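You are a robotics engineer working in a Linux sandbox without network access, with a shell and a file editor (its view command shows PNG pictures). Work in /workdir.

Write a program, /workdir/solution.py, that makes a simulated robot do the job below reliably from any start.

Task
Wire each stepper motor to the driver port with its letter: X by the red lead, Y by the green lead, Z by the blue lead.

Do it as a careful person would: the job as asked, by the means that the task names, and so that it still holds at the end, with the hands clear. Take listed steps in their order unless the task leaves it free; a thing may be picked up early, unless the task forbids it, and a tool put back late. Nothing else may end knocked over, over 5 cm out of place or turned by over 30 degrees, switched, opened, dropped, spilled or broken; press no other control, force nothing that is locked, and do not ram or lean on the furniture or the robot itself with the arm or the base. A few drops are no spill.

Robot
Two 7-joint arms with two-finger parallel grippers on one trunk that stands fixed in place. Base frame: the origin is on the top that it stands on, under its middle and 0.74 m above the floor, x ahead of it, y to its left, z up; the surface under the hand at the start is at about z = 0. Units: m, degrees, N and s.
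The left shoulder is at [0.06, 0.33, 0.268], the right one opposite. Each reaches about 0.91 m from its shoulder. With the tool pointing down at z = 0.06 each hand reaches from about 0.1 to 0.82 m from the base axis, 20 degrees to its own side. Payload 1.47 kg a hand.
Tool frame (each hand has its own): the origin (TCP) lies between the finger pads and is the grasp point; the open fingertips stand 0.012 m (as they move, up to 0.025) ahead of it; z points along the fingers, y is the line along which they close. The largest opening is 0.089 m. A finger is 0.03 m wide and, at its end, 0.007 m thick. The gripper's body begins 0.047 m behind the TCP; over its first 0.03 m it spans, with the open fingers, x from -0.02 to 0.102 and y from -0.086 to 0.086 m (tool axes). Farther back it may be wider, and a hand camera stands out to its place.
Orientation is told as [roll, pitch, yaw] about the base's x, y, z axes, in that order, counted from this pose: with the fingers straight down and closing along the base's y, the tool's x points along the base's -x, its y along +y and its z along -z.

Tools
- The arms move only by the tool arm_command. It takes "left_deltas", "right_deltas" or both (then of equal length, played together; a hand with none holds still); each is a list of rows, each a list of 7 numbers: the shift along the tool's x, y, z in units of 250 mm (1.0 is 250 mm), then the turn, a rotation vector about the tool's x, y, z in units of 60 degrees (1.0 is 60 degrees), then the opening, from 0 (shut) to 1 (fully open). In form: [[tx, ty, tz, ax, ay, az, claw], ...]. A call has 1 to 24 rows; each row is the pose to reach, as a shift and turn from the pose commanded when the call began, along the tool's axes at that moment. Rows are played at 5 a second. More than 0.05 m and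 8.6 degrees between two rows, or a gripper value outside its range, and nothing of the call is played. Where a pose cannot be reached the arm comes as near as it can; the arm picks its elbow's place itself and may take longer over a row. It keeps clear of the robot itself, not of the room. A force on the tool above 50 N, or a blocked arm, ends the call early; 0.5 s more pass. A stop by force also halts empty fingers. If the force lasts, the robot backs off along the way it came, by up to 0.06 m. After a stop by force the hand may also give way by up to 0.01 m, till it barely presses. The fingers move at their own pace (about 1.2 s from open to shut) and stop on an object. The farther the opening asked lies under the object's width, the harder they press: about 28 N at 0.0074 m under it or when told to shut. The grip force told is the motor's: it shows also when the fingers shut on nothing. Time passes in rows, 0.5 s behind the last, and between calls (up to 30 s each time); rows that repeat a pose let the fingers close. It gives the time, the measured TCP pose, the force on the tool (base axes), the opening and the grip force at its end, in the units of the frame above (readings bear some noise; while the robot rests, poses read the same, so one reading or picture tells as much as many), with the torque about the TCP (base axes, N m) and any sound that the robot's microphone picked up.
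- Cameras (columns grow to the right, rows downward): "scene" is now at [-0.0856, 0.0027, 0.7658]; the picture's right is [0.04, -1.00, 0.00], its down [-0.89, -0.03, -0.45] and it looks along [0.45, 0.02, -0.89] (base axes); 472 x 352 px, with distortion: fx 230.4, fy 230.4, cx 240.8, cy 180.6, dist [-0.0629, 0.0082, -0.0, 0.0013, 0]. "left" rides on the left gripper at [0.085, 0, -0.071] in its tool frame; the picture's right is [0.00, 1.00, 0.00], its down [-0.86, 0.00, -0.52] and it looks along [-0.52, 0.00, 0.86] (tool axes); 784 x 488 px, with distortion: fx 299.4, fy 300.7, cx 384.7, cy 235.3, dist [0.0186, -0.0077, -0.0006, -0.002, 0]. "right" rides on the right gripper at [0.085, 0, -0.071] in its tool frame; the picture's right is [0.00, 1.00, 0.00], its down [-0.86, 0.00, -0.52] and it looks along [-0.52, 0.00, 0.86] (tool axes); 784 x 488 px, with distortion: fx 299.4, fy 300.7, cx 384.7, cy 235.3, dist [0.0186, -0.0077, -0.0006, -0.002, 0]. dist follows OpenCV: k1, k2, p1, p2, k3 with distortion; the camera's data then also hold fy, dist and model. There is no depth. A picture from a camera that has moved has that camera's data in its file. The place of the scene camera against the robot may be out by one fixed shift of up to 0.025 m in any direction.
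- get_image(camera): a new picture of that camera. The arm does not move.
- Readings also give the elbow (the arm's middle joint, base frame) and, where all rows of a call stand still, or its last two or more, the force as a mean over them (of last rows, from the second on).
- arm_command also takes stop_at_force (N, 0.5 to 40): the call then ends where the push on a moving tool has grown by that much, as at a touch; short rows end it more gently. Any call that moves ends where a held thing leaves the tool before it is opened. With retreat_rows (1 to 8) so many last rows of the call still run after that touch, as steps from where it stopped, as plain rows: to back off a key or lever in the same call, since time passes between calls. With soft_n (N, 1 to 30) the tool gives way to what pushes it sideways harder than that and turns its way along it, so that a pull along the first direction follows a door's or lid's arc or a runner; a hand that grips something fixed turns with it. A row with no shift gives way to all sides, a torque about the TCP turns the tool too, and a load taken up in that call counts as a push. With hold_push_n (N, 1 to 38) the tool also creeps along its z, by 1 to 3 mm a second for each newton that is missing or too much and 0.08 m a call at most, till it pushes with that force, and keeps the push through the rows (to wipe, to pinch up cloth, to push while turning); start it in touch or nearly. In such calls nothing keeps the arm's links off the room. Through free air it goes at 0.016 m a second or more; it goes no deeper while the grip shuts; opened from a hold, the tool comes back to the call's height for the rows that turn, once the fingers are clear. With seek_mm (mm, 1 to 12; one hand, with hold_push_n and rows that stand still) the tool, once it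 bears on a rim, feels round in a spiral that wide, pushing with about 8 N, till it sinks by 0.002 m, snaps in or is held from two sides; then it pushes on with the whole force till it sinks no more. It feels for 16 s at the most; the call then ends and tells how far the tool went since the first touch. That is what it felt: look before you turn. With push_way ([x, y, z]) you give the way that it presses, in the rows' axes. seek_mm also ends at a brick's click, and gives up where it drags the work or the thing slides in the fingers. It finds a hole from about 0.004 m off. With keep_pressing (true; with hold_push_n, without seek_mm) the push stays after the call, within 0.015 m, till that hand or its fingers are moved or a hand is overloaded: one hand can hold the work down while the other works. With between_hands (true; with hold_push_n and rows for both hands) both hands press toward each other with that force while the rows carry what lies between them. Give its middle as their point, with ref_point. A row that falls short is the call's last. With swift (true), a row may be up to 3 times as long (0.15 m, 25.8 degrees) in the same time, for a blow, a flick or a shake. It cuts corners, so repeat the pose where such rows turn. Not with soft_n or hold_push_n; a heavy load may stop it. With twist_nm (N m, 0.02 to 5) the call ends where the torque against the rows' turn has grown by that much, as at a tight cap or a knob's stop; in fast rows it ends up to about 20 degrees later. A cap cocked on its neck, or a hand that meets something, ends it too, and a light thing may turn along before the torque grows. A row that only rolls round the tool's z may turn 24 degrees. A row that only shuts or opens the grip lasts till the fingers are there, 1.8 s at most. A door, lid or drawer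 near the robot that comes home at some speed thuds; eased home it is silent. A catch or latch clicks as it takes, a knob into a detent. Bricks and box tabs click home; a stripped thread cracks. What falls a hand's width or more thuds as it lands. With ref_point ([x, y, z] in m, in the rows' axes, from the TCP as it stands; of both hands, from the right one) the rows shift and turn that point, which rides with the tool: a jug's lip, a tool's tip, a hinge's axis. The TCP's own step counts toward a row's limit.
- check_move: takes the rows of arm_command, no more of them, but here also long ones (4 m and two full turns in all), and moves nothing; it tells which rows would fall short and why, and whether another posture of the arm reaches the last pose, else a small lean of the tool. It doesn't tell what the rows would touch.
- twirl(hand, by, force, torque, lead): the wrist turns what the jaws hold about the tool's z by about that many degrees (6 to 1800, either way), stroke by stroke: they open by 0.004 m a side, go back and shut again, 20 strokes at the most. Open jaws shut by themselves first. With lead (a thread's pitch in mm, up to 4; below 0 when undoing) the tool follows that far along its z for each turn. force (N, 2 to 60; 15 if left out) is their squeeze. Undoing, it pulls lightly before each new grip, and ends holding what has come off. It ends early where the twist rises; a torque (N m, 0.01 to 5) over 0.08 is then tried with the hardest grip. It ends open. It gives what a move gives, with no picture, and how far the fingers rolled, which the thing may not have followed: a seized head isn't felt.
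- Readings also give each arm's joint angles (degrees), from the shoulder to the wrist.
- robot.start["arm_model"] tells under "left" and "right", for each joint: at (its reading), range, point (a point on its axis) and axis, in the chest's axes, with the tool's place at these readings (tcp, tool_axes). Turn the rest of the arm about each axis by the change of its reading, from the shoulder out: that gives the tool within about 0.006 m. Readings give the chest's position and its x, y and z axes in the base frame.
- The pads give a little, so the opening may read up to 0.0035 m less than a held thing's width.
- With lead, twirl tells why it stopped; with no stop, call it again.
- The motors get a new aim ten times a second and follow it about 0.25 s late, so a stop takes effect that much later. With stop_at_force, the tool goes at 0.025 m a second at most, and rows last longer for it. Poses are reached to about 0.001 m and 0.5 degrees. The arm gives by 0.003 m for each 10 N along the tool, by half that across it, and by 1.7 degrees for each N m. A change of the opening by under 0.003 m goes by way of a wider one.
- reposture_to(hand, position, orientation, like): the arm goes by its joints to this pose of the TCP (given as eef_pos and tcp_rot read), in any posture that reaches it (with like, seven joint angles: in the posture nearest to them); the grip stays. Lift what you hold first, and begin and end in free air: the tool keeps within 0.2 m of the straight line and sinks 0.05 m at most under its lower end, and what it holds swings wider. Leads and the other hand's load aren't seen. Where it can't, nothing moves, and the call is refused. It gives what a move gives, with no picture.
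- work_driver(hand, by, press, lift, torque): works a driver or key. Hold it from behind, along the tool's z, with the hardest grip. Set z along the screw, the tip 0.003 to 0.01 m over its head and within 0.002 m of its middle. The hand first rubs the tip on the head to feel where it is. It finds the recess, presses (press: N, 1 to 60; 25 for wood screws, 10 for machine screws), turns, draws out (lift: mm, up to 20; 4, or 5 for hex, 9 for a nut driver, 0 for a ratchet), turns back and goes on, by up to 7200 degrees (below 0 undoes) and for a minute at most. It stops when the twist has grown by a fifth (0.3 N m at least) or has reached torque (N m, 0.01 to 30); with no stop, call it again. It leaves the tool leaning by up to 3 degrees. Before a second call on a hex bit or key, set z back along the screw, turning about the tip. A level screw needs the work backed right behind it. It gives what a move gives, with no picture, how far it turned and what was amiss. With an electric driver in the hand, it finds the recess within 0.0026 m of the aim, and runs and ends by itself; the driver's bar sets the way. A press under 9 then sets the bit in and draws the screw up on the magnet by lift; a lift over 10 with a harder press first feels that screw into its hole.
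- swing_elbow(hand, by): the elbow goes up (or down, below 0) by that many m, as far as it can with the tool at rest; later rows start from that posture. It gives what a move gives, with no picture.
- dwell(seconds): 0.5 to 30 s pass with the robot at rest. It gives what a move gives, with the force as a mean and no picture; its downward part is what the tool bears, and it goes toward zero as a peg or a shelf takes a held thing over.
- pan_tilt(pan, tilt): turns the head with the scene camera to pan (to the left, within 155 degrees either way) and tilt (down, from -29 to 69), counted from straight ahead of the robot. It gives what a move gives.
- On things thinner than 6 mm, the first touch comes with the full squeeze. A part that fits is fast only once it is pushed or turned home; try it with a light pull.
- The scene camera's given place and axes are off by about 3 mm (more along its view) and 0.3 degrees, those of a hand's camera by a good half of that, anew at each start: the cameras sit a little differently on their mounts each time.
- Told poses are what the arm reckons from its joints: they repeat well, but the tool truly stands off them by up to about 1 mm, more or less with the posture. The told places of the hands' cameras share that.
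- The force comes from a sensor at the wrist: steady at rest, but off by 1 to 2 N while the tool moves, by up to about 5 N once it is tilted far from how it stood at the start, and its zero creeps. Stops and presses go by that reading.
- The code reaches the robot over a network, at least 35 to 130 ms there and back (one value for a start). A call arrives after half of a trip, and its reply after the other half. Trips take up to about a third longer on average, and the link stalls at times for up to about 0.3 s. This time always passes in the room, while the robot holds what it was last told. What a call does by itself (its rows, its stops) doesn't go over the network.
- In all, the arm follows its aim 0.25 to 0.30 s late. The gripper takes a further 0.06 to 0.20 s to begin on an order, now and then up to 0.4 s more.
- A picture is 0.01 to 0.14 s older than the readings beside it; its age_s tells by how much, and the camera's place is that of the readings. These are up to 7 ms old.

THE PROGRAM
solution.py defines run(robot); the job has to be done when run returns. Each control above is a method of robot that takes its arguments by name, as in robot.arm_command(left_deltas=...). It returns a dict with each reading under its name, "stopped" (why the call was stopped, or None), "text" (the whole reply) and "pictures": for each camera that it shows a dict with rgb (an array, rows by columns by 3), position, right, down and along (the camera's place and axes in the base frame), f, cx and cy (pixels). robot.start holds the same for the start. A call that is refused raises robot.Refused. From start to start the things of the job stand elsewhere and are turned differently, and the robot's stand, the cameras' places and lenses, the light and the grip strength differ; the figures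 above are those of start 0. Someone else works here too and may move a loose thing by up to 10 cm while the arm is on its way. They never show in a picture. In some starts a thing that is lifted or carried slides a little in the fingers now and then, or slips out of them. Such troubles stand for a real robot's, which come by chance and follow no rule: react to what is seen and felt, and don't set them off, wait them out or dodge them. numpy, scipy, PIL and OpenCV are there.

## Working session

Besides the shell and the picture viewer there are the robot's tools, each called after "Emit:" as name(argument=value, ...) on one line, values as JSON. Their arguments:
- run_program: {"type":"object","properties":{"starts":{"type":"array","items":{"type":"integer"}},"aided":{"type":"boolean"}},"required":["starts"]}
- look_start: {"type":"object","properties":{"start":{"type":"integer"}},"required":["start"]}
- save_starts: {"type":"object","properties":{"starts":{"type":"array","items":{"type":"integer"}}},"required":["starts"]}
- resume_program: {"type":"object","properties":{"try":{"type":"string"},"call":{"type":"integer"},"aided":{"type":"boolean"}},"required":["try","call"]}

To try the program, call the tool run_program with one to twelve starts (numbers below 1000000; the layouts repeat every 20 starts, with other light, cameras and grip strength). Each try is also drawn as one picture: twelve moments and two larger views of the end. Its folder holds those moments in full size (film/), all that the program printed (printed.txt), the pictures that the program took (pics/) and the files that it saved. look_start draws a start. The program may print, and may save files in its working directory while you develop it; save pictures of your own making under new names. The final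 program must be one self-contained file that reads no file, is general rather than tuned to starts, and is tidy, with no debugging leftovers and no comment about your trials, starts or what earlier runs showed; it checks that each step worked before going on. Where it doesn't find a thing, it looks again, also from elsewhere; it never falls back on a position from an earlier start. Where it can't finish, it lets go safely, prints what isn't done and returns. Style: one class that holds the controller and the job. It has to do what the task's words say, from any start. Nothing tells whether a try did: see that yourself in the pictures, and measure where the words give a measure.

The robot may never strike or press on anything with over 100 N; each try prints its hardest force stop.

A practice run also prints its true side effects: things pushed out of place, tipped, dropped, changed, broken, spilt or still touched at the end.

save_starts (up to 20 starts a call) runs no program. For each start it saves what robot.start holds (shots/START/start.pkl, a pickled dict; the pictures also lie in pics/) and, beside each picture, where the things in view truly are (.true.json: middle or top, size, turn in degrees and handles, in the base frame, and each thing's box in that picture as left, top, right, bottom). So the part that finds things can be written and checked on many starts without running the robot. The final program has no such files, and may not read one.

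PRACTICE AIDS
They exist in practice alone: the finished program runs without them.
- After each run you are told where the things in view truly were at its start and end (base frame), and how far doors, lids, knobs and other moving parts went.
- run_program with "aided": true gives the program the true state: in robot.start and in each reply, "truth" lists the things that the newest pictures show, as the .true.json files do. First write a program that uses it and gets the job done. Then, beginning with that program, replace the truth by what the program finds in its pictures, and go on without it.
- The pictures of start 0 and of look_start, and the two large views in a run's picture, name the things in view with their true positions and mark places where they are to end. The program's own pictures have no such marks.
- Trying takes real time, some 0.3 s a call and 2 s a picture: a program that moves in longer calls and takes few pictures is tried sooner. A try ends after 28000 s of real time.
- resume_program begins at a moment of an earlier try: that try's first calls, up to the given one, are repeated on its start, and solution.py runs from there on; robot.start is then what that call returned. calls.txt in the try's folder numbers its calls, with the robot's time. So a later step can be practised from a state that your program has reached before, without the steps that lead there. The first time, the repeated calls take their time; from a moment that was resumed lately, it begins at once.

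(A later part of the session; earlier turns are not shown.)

View /workdir/view/m0.png

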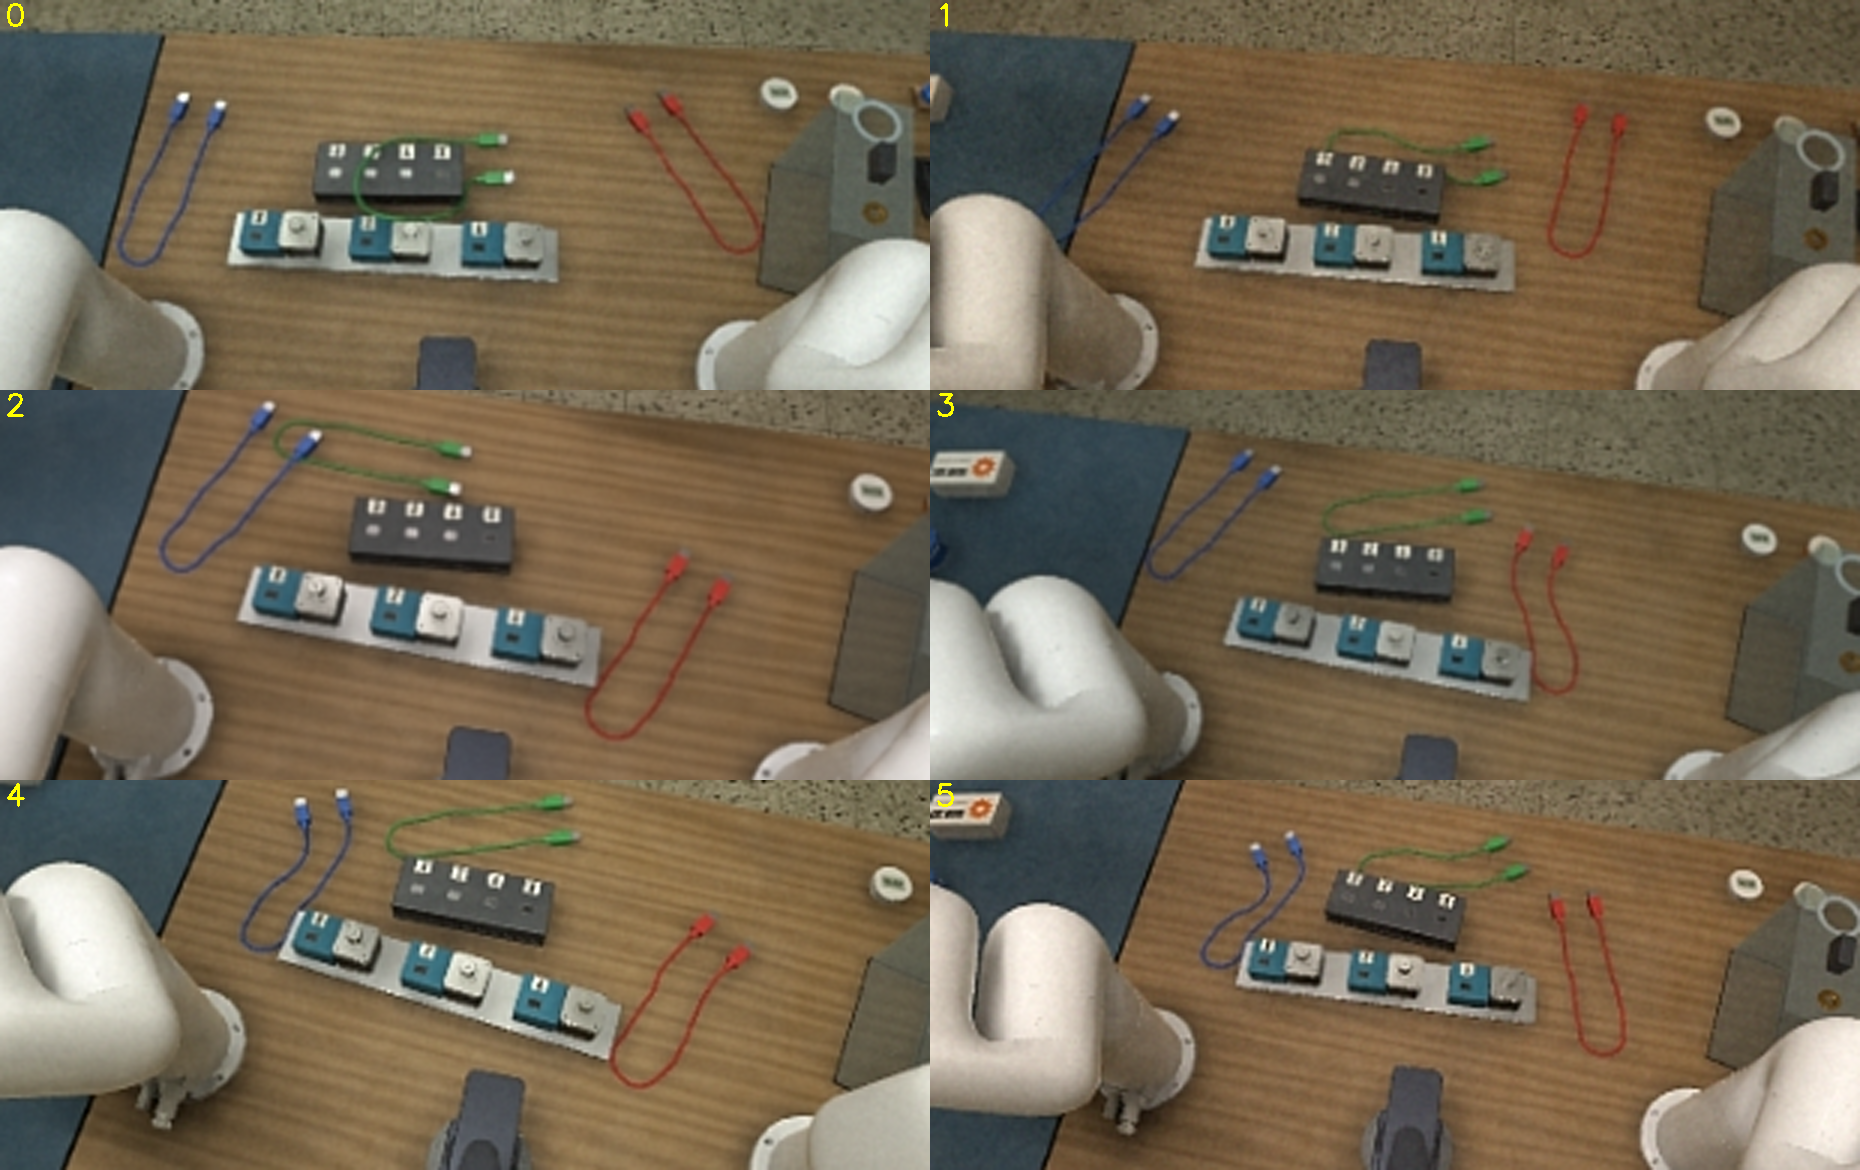

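```bash
cd /workdir; cat > dev/base.py <<'E'
import numpy as np, cv2, pickle, time
from scipy.spatial.transform import Rotation as Rot
R0=np.diag([-1.,1.,-1.])
def rpy(r,p,y): return Rot.from_euler('xyz',[r,p,y],degrees=True).as_matrix()@R0
class B:
    def __init__(s,robot):
        s.r=robot; s.st=robot.start; s.grip={'left':1.,'right':1.}
        s.n=0
    def pose(s,h):
        return np.array(s.st[h+'_eef_pos']), rpy(*s.st[h+'_tcp_rot'])
    def rows(s,h,p,R,g=None,step=0.04,astep=8.):
        p0,Ra=s.pose(h); d=Ra.T@(np.array(p)-p0); w=Rot.from_matrix(Ra.T@R).as_rotvec(degrees=True)
        n=int(max(1,np.ceil(np.linalg.norm(d)/step),np.ceil(np.linalg.norm(w)/astep)))
        g=s.grip[h] if g is None else g
        return [list(map(float,[*(d*k/n/0.25),*(w*k/n/60),g])) for k in range(1,n+1)]
    def move(s,h,p,R,g=None,step=0.04,astep=8.,**kw):
        while True:
            rows=s.rows(h,p,R,g,step,astep)
            s.st=s.r.arm_command(**{h+'_deltas':rows[:24]},**kw)
            if g is not None: s.grip[h]=g
            if len(rows)<=24 or s.st['stopped']: break
        pp,RR=s.pose(h)
        print('move',h,np.round(p,4),'err',np.round(pp-p,4),round(Rot.from_matrix(RR.T@R).magnitude()*57.3,1),s.st['stopped'],'F',s.st[h+'_ft_force'],'gap',s.st[h+'_finger_gap'],s.st[h+'_joint angles'],'t',s.st['t'],list(s.st.get('pictures',{})))
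        return s.st
    def pic(s,h,name):
        r=s.r.get_image(camera=h); p=r['pictures'][h]
        pickle.dump(r,open(f'{name}.pkl','wb'))
        return p
    def camat(s,h,target,dist,R,g=None):
        al=R@np.array([-0.517,0,0.856]); cam=np.array(target)-al*dist
        return s.move(h,cam-R@np.array([0.085,0,-0.071]),R,g)
E
cat dev/base.py > solution.py; cat >> solution.py <<'E'
def run(robot):
    b=B(robot)
    T={}
    for t in robot.start['truth']: T.setdefault(t['name'],[]).append(t)
    print(robot.start['truth'])
    d=np.array(T['stepper driver unit'][0]['centre']); m=np.array(T['motor test rig'][0]['centre'])
    r=b.move('left',[0.35,0.35,0.3],rpy(0,0,0)); print(r['text'])
    b.camat('right',[0.25,0.06,0.04],0.32,rpy(0,31,0)); b.pic('right','a0')
    b.camat('right',d+[0,0,0.017],0.15,rpy(0,31,0)); b.pic('right','a1')
    b.camat('right',d+[0,0,0.017],0.15,rpy(0,0,0)); b.pic('right','a2')
    b.camat('right',m+[0,0.02,0.02],0.17,rpy(0,31,0)); b.pic('right','a3')
    b.camat('right',m+[0,0.02,0.02],0.17,rpy(0,0,0)); b.pic('right','a4')
    p=np.array(T['red plug'][0]['centre'])
    b.camat('right',p,0.25,rpy(0,0,0))
    b.camat('right',p,0.13,rpy(0,0,0)); b.pic('right','a5')
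    b.camat('right',p,0.12,rpy(0,31,0)); b.pic('right','a6')
    print(b.st.keys())
    print(b.st['truth'])
E
```

```text
(no output)
```

Emit:
run_program(starts=[3], aided=true)

```text
start 3: the program ran to its end; ended at 14 s after 16 calls; force stops 0; side effects: mt green b is still touched; picture: runs/003_start3/film.png
truly, at the start (base frame, m): red motor lead middle [0.256, -0.129, 0.003]; red plug middle [0.383, -0.1, 0.007], turned -108.0 degrees; red plug middle [0.367, -0.149, 0.007], turned -108.0 degrees; green motor lead middle [0.396, 0.091, 0.003]; green plug middle [0.456, -0.021, 0.007], turned -164.0 degrees; green plug middle [0.406, -0.036, 0.007], turned -164.0 degrees; blue motor lead middle [0.333, 0.349, 0.003]; blue plug middle [0.455, 0.313, 0.007], turned -118.0 degrees; blue plug middle [0.43, 0.267, 0.007], turned -118.0 degrees; stepper driver unit middle [0.297, 0.081, 0.017], turned 93.0 degrees; motor test rig middle [0.194, 0.076, 0.036], turned 87.0 degrees; dry box hood middle [0.235, -0.41, 0.1], turned 165.0 degrees
truly, at the end (base frame, m): red motor lead middle [0.256, -0.129, 0.003]; red plug middle [0.383, -0.1, 0.007], turned -108.0 degrees; red plug middle [0.367, -0.149, 0.007], turned -108.0 degrees; green motor lead middle [0.396, 0.091, 0.003]; green plug middle [0.456, -0.021, 0.007], turned -164.0 degrees; green plug middle [0.406, -0.036, 0.007], turned -164.0 degrees; blue motor lead middle [0.333, 0.349, 0.003]; blue plug middle [0.455, 0.313, 0.007], turned -118.0 degrees; blue plug middle [0.43, 0.267, 0.007], turned -118.0 degrees; stepper driver unit middle [0.297, 0.081, 0.017], turned 93.0 degrees; motor test rig middle [0.194, 0.076, 0.036], turned 87.0 degrees; humidity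 gauge middle [0.42, -0.415, 0.01], turned 90.0 degrees; dry box hood middle [0.235, -0.41, 0.1], turned 165.0 degrees; desiccant pod middle [0.415, -0.505, 0.009], turned 90.0 degrees
', 'left_ft_force', 'left_moment', 'left_finger_gap', 'left_grip_force', 'left_joint angles', 'left_elbow', 'right_eef_pos', 'right_tcp_rot', 'right_ft_force', 'right_moment', 'right_finger_gap', 'right_grip_force', 'right_joint angles', 'right_elbow', "right joints allow a turn about the tool's z of", 'chest position', 'chest axes', 'head pan, tilt', 'truth', 'pictures'])
[{'name': 'red motor lead', 'centre': [0.256, -0.129, 0.003], 'corners': [[0.342, -0.141, 0.007], [0.358, -0.092, 0.007], [0.175, -0.134, 0.002], [0.183, -0.166, 0.002]], 'top_z': 0.007}, {'name': 'red plug', 'centre': [0.383, -0.1, 0.007], 'size': [0.015, 0.013, 0.037], 'yaw': -108.0, 'tilt': 90, 'foot_top_z': [0.0, 0.013]}, {'name': 'red plug', 'centre': [0.367, -0.149, 0.007], 'size': [0.015, 0.013, 0.037], 'yaw': -108.0, 'tilt': 90, 'foot_top_z': [0.0, 0.013]}, {'name': 'green motor lead', 'centre': [0.396, 0.091, 0.003], 'corners': [[0.448, 0.004, 0.007], [0.392, 0.173, 0.002], [0.353, 0.163, 0.002], [0.398, -0.011, 0.007]], 'top_z': 0.007}, {'name': 'green plug', 'centre': [0.456, -0.021, 0.007], 'size': [0.015, 0.013, 0.037], 'yaw': -164.0, 'tilt': 90, 'foot_top_z': [0.0, 0.013]}, {'name': 'green plug', 'centre': [0.406, -0.036, 0.006], 'size': [0.015, 0.013, 0.037], 'yaw': -164.0, 'tilt': 90, 'foot_top_z': [0.0, 0.013]}, {'name': 'blue motor lead', 'centre': [0.333, 0.349, 0.003], 'corners': [[0.431, 0.326, 0.007], [0.272, 0.402, 0.002], [0.251, 0.369, 0.002], [0.407, 0.28, 0.007]], 'top_z': 0.007}, {'name': 'blue plug', 'centre': [0.455, 0.313, 0.007], 'size': [0.015, 0.013, 0.037], 'yaw': -118.0, 'tilt': 90, 'foot_top_z':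 [0.0, 0.013]}, {'name': 'blue plug', 'centre': [0.43, 0.267, 0.007], 'size': [0.015, 0.013, 0.037], 'yaw': -118.0, 'tilt': 90, 'foot_top_z': [0.0, 0.013]}, {'name': 'stepper driver unit', 'centre': [0.297, 0.081, 0.017], 'size': [0.176, 0.068, 0.034], 'yaw': 93.0, 'tilt': 0, 'foot_top_z': [0.0, 0.034]}, {'name': 'motor test rig', 'centre': [0.194, 0.076, 0.036], 'size': [0.38, 0.064, 0.072], 'yaw': 87.0, 'tilt': 0, 'foot_top_z': [0.0, 0.072]}, {'name': 'humidity gauge', 'centre': [0.42, -0.415, 0.01], 'size': [0.045, 0.045, 0.019], 'yaw': 90.0, 'tilt': 0, 'foot_top_z': [0.0, 0.019]}, {'name': 'dry box hood', 'centre': [0.235, -0.41, 0.1], 'size': [0.161, 0.077, 0.2], 'yaw': 165.0, 'tilt': 0, 'foot_top_z': [0.0, 0.2]}, {'name': 'desiccant pod', 'centre': [0.415, -0.505, 0.009], 'size': [0.044, 0.044, 0.018], 'yaw': 90.0, 'tilt': 0, 'foot_top_z': [0.0, 0.018]}]
```

```bash
cd /workdir; ls -R runs/003_start3; cut -c1-400 runs/003_start3/printed.txt; cat runs/003_start3/calls.txt | cut -c1-200
```

```text
runs/003_start3:
a0.pkl
a1.pkl
a2.pkl
a3.pkl
a4.pkl
a5.pkl
a6.pkl
calls.txt
film
film.png
pics
printed.txt
solution.py

runs/003_start3/film:
00_0s.png
01_0s.png
02_6s.png
03_6s.png
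04_6s.png
05_6s.png
06_11s.png
07_11s.png
08_11s.png
09_11s.png
10_14s.png
11_14s.png

runs/003_start3/pics:
000_left.json
000_left.png
000_right.json
000_right.png
000_scene.json
000_scene.png
003_right.json
003_right.png
005_right.json
005_right.png
008_right.json
008_right.png
010_right.json
010_right.png
012_right.json
012_right.png
016_right.json
016_right.png
018_right.json
018_right.png
[{'name': 'red motor lead', 'centre': [0.256, -0.129, 0.003], 'corners': [[0.342, -0.141, 0.007], [0.358, -0.092, 0.007], [0.175, -0.134, 0.002], [0.183, -0.166, 0.002]], 'top_z': 0.007}, {'name': 'red plug', 'centre': [0.383, -0.1, 0.007], 'size': [0.015, 0.013, 0.037], 'yaw': -108.0, 'tilt': 90, 'foot_top_z': [0.0, 0.013]}, {'name': 'red plug', 'centre': [0.367, -0.149, 0.007], 'size': [0.015, 0
move left [0.35 0.35 0.3 ] err [-0.0004  0.0001 -0.0005] 0.2 None F [0.5, 0.1, -0.3] gap 0.0888 [39.8, -45.7, -30.6, 136.9, -21.3, 84.8, -160.7] t 1.2 []
t: 1.2
left_eef_pos: [0.3496, 0.3501, 0.2995]
left_tcp_rot: [-0.2, -0.1, 0.0]
left_ft_force: [0.5, 0.1, -0.3]
left_moment: [-0.01, 0.08, 0.01]
left_finger_gap: 0.0888
left_grip_force: 0.1
left_joint angles: [39.8, -45.7, -30.6, 136.9, -21.3, 84.8, -160.7]
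left_elbow: [-0.0599, 0.465, 0.5051]
right_eef_pos: [0.3859, -0.0654, 0.3387]
right_tcp_rot: [0.0, 0.0, 0.0]
right_ft_force: [0.2, -0.1, 0.1]
right_moment: [0.03, 0.02, 0.0]
right_finger_gap: 0.0888
right_grip_force: 0.0
right_joint angles: [39.4, -11.5, -0.3, 111.0, -0.1, 80.5, -140.9]
right_elbow: [0.0551, -0.3349, 0.566]
left joints allow a turn about the tool's z of: [80.0, -360.0]
chest position: [0.0001, -0.0001, 0.268]
chest axes: [[1.0, 0.0, 0.0], [0.0, 1.0, 0.0], [0.0, 0.0, 1.0]]
head pan, tilt: [8.8, 61.6]
move right [0.2856 0.06   0.2554] err [-0.0005  0.0003  0.0001] 0.1 None F [0.3, -0.1, 0.1] gap 0.0888 [43.5, 11.1, 4.8, 99.9, 21.7, 90.7, -135.5] t 2.9 []
move right [0.3329 0.081  0.0794] err [ 0.0008 -0.0001 -0.0002] 0.1 None F [0.8, -0.3, 0.1] gap 0.0888 [43.5, 31.4, 3.6, 100.0, 21.4, 72.0, -143.9] t 4.6 []
move right [0.3044 0.081  0.0914] err [ 0.0004 -0.0011 -0.0003] 0.3 None F [-0.1, 0.4, -0.1] gap 0.0888 [58.4, 12.6, 0.9, 125.8, -0.6, 41.4, -120.3] t 6.1 []
move right [0.2299 0.096  0.1214] err [-0.0005  0.0012  0.0003] 0.2 None F [0.4, -0.3, 0.3] gap 0.0888 [49.7, 18.4, 7.5, 113.1, 25.1, 68.5, -136.4] t 7.6 []
move right [0.1911 0.096  0.1305] err [ 0.0006 -0.0004  0.0001] 0.2 None F [0.0, 0.0, 0.1] gap 0.0888 [61.9, 3.1, 10.9, 130.6, -0.6, 46.3, -106.5] t 9.2 []
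move right [ 0.3388 -0.1     0.15  ] err [-0.0003  0.      0.0005] 0.2 None F [-0.6, 0.3, 0.2] gap 0.0888 [50.1, -14.8, -10.4, 145.7, -3.5, 49.1, -137.7] t 11.2 []
move right [ 0.4008 -0.1     0.0473] err [0.0011 0.0005 0.0002] 0.4 None F [-0.1, -0.2, 0.1] gap 0.0888 [47.1, 9.0, -12.8, 140.5, 3.5, 31.1, -148.6] t 12.6 []
move right [ 0.419  -0.1     0.0224] err [-0.0009  0.0009  0.0008] 0.5 None F [0.0, -0.1, -0.3] gap 0.0888 [35.4, 31.5, -10.1, 110.1, 19.4, 68.5, -166.9] t 14.1 []
dict_keys(['stopped', 'text', 't', 'left_eef_pos', 'left_tcp_rot', 'left_ft_force', 'left_moment', 'left_finger_gap', 'left_grip_force', 'left_joint angles', 'left_elbow', 'right_eef_pos', 'right_tcp_rot', 'right_ft_force', 'right_moment', 'right_finger_gap', 'right_grip_force', 'right_joint angles', 'right_elbow', "right joints allow a turn about the tool's z of", 'chest position', 'chest axes', 
[{'name': 'red motor lead', 'centre': [0.256, -0.129, 0.003], 'corners': [[0.342, -0.141, 0.007], [0.358, -0.092, 0.007], [0.175, -0.134, 0.002], [0.183, -0.166, 0.002]], 'top_z': 0.007}, {'name': 'red plug', 'centre': [0.383, -0.1, 0.007], 'size': [0.015, 0.013, 0.037], 'yaw': -108.0, 'tilt': 90, 'foot_top_z': [0.0, 0.013]}, {'name': 'red plug', 'centre': [0.367, -0.149, 0.007], 'size': [0.015, 0
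1 1.2 s arm_command
2 2.9 s arm_command
3 3.0 s get_image
4 4.6 s arm_command
5 4.7 s get_image
6 6.1 s arm_command
7 6.2 s get_image
8 7.6 s arm_command
9 7.6 s get_image
10 9.2 s arm_command
11 9.2 s get_image
12 11.2 s arm_command
13 12.6 s arm_command
14 12.7 s get_image
15 14.1 s arm_command
16 14.2 s get_image
```

View /workdir/runs/003_start3/film.png

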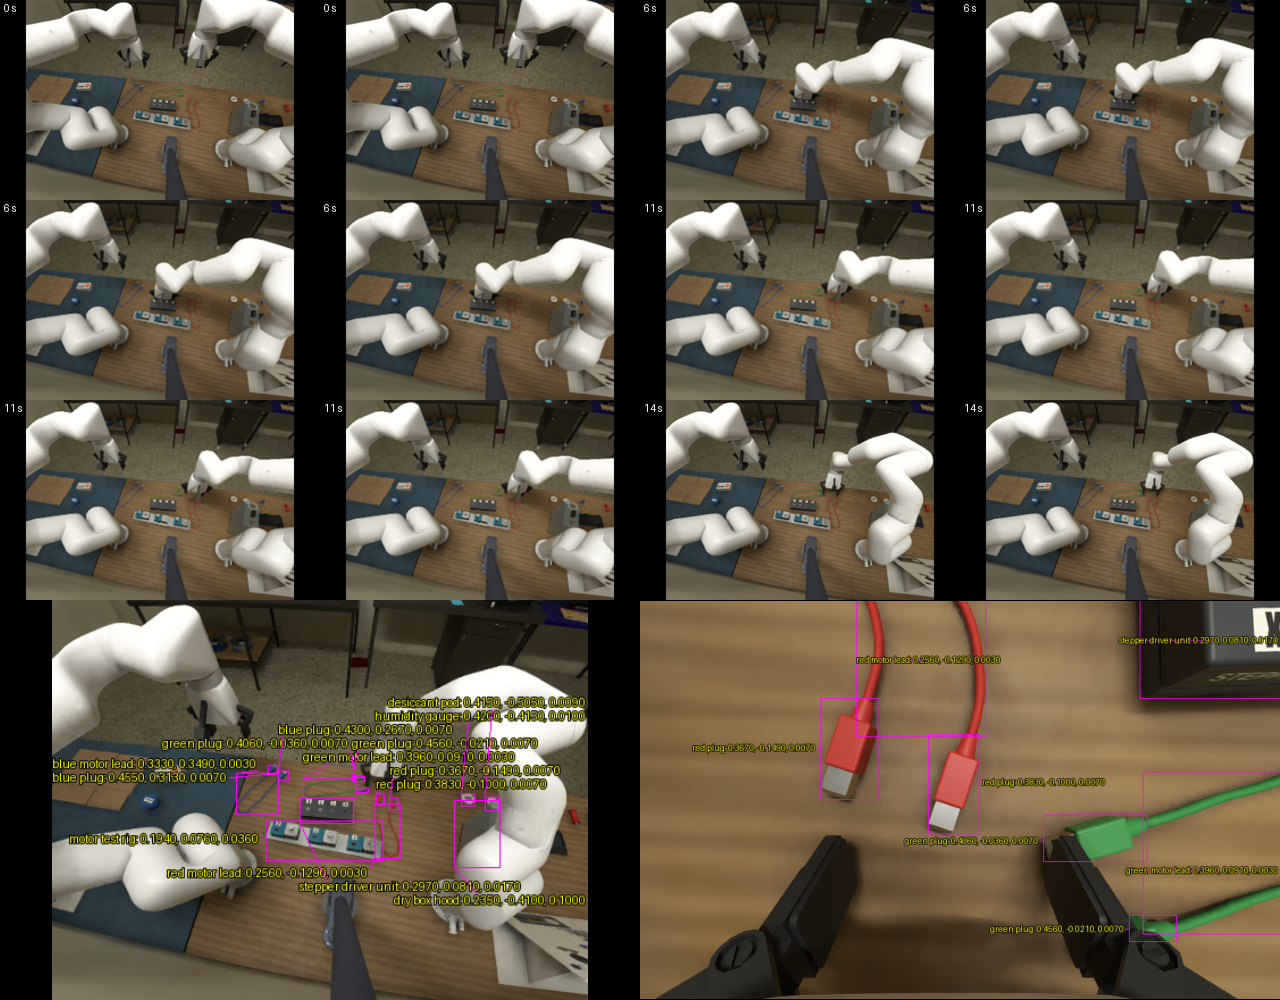

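```bash
cd /workdir; cat > dev/sheet.py <<'E'
import sys,cv2,numpy as np
out=sys.argv[1]; cols=int(sys.argv[2]); fs=sys.argv[3:]
ims=[]
for f in fs:
    im=cv2.imread(f); 
    if ims and im.shape!=ims[0].shape: im=cv2.resize(im,ims[0].shape[1::-1])
    cv2.putText(im,'/'.join(f.split('/')[-1:]),(5,15),0,0.5,(0,255,255),1); ims.append(im)
while len(ims)%cols: ims.append(ims[0]*0)
cv2.imwrite(out,np.vstack([np.hstack(ims[i:i+cols]) for i in range(0,len(ims),cols)]))
E
python3 dev/sheet.py view/a.png 2 runs/003_start3/pics/0{03,05,08,10,12,16}_right.png
```

```text
(no output)
```

View /workdir/view/a.png

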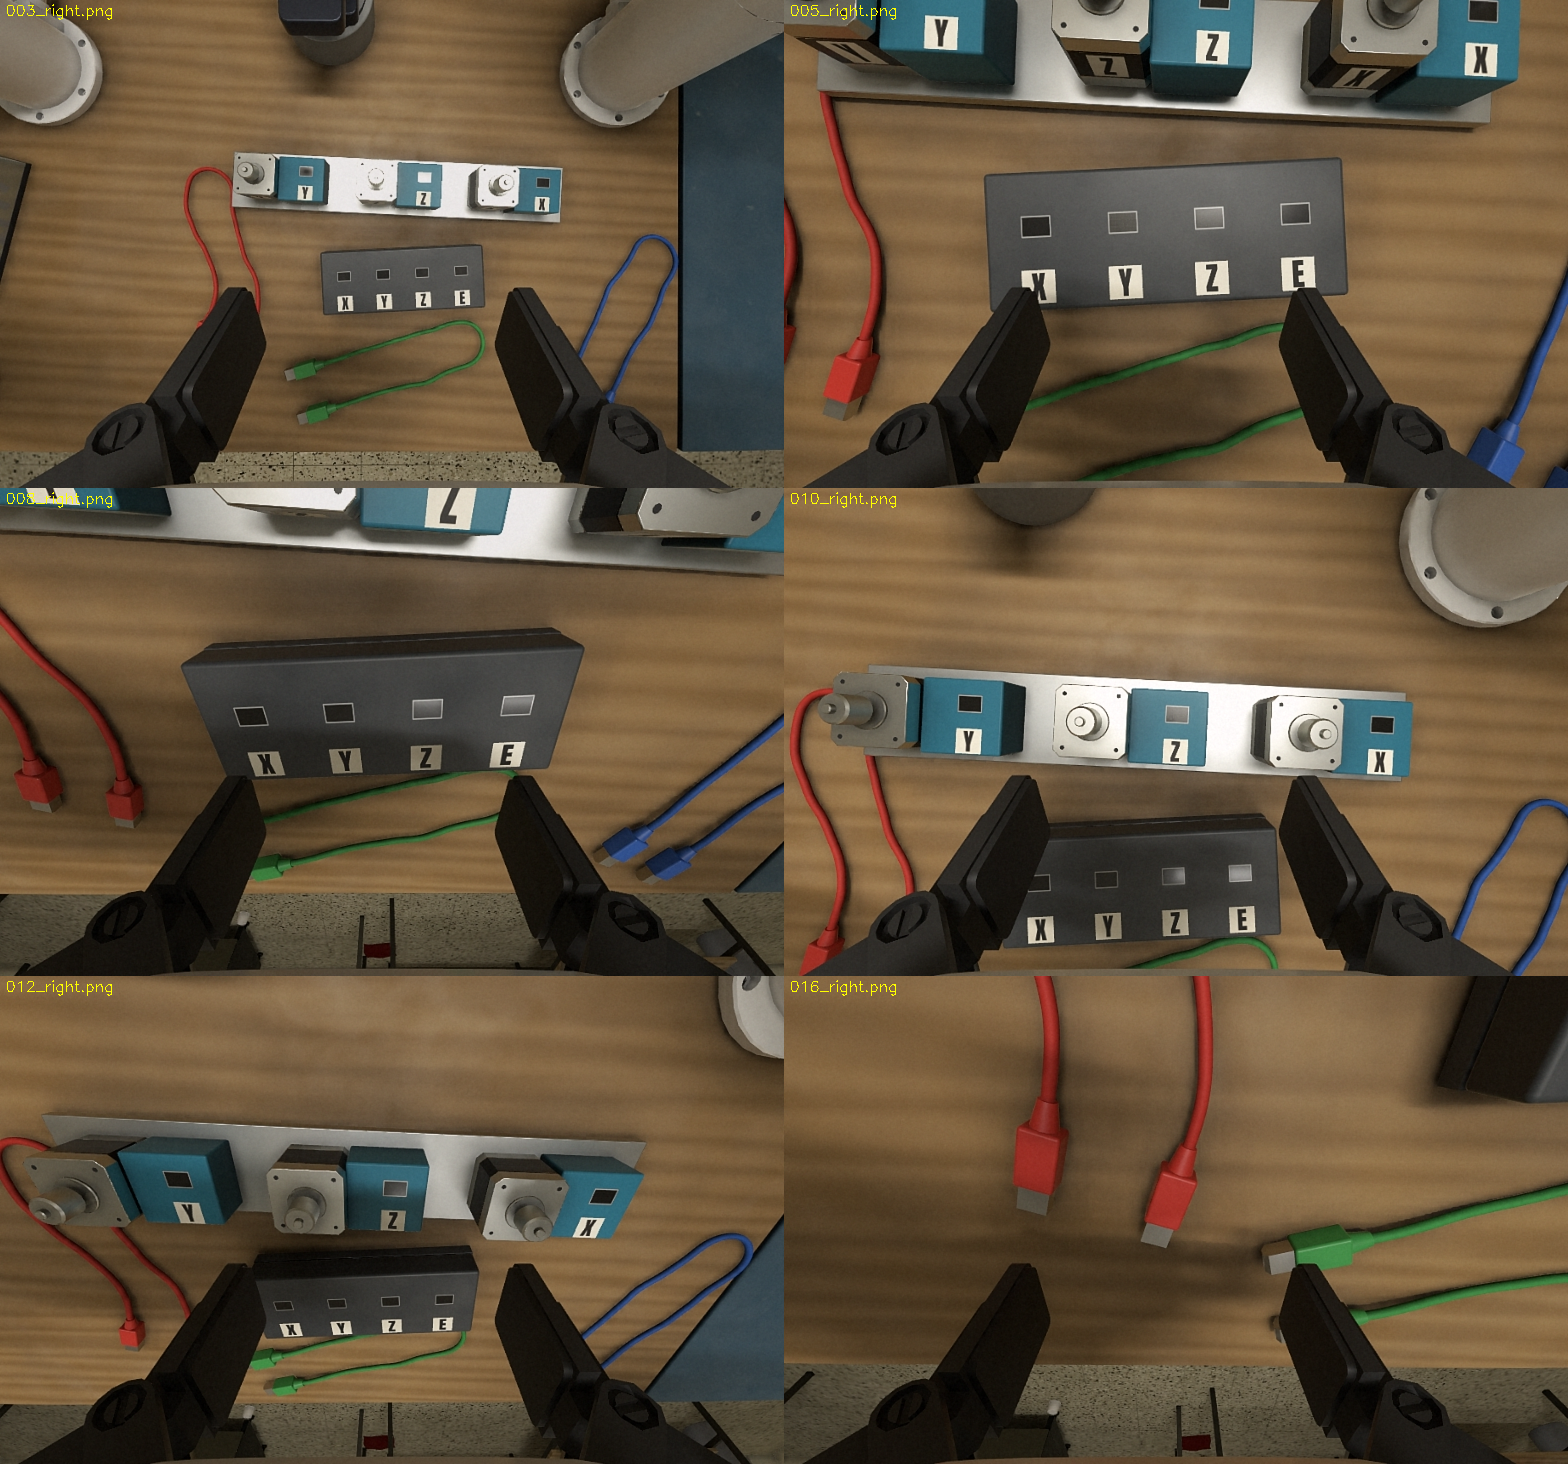

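```bash
cd /workdir; python3 - <<'E'
import cv2,numpy as np
def crop(f,x0,y0,w,h,k):
    im=cv2.imread(f'runs/003_start3/pics/{f}_right.png')[y0:y0+h,x0:x0+w]
    return cv2.resize(im,None,fx=k,fy=k,interpolation=cv2.INTER_CUBIC)
a=crop('005',220,190,160,120,5); b=crop('008',390,190,160,120,5); c=crop('018',290,170,160,120,5); d=crop('016',340,160,160,120,5)
e=crop('010',130,170,160,120,5); f=crop('012',330,160,160,120,5)
cv2.imwrite('view/a.png',np.vstack([np.hstack([a,b]),np.hstack([c,d]),np.hstack([e,f])]))
E
```

```text
(no output)
```

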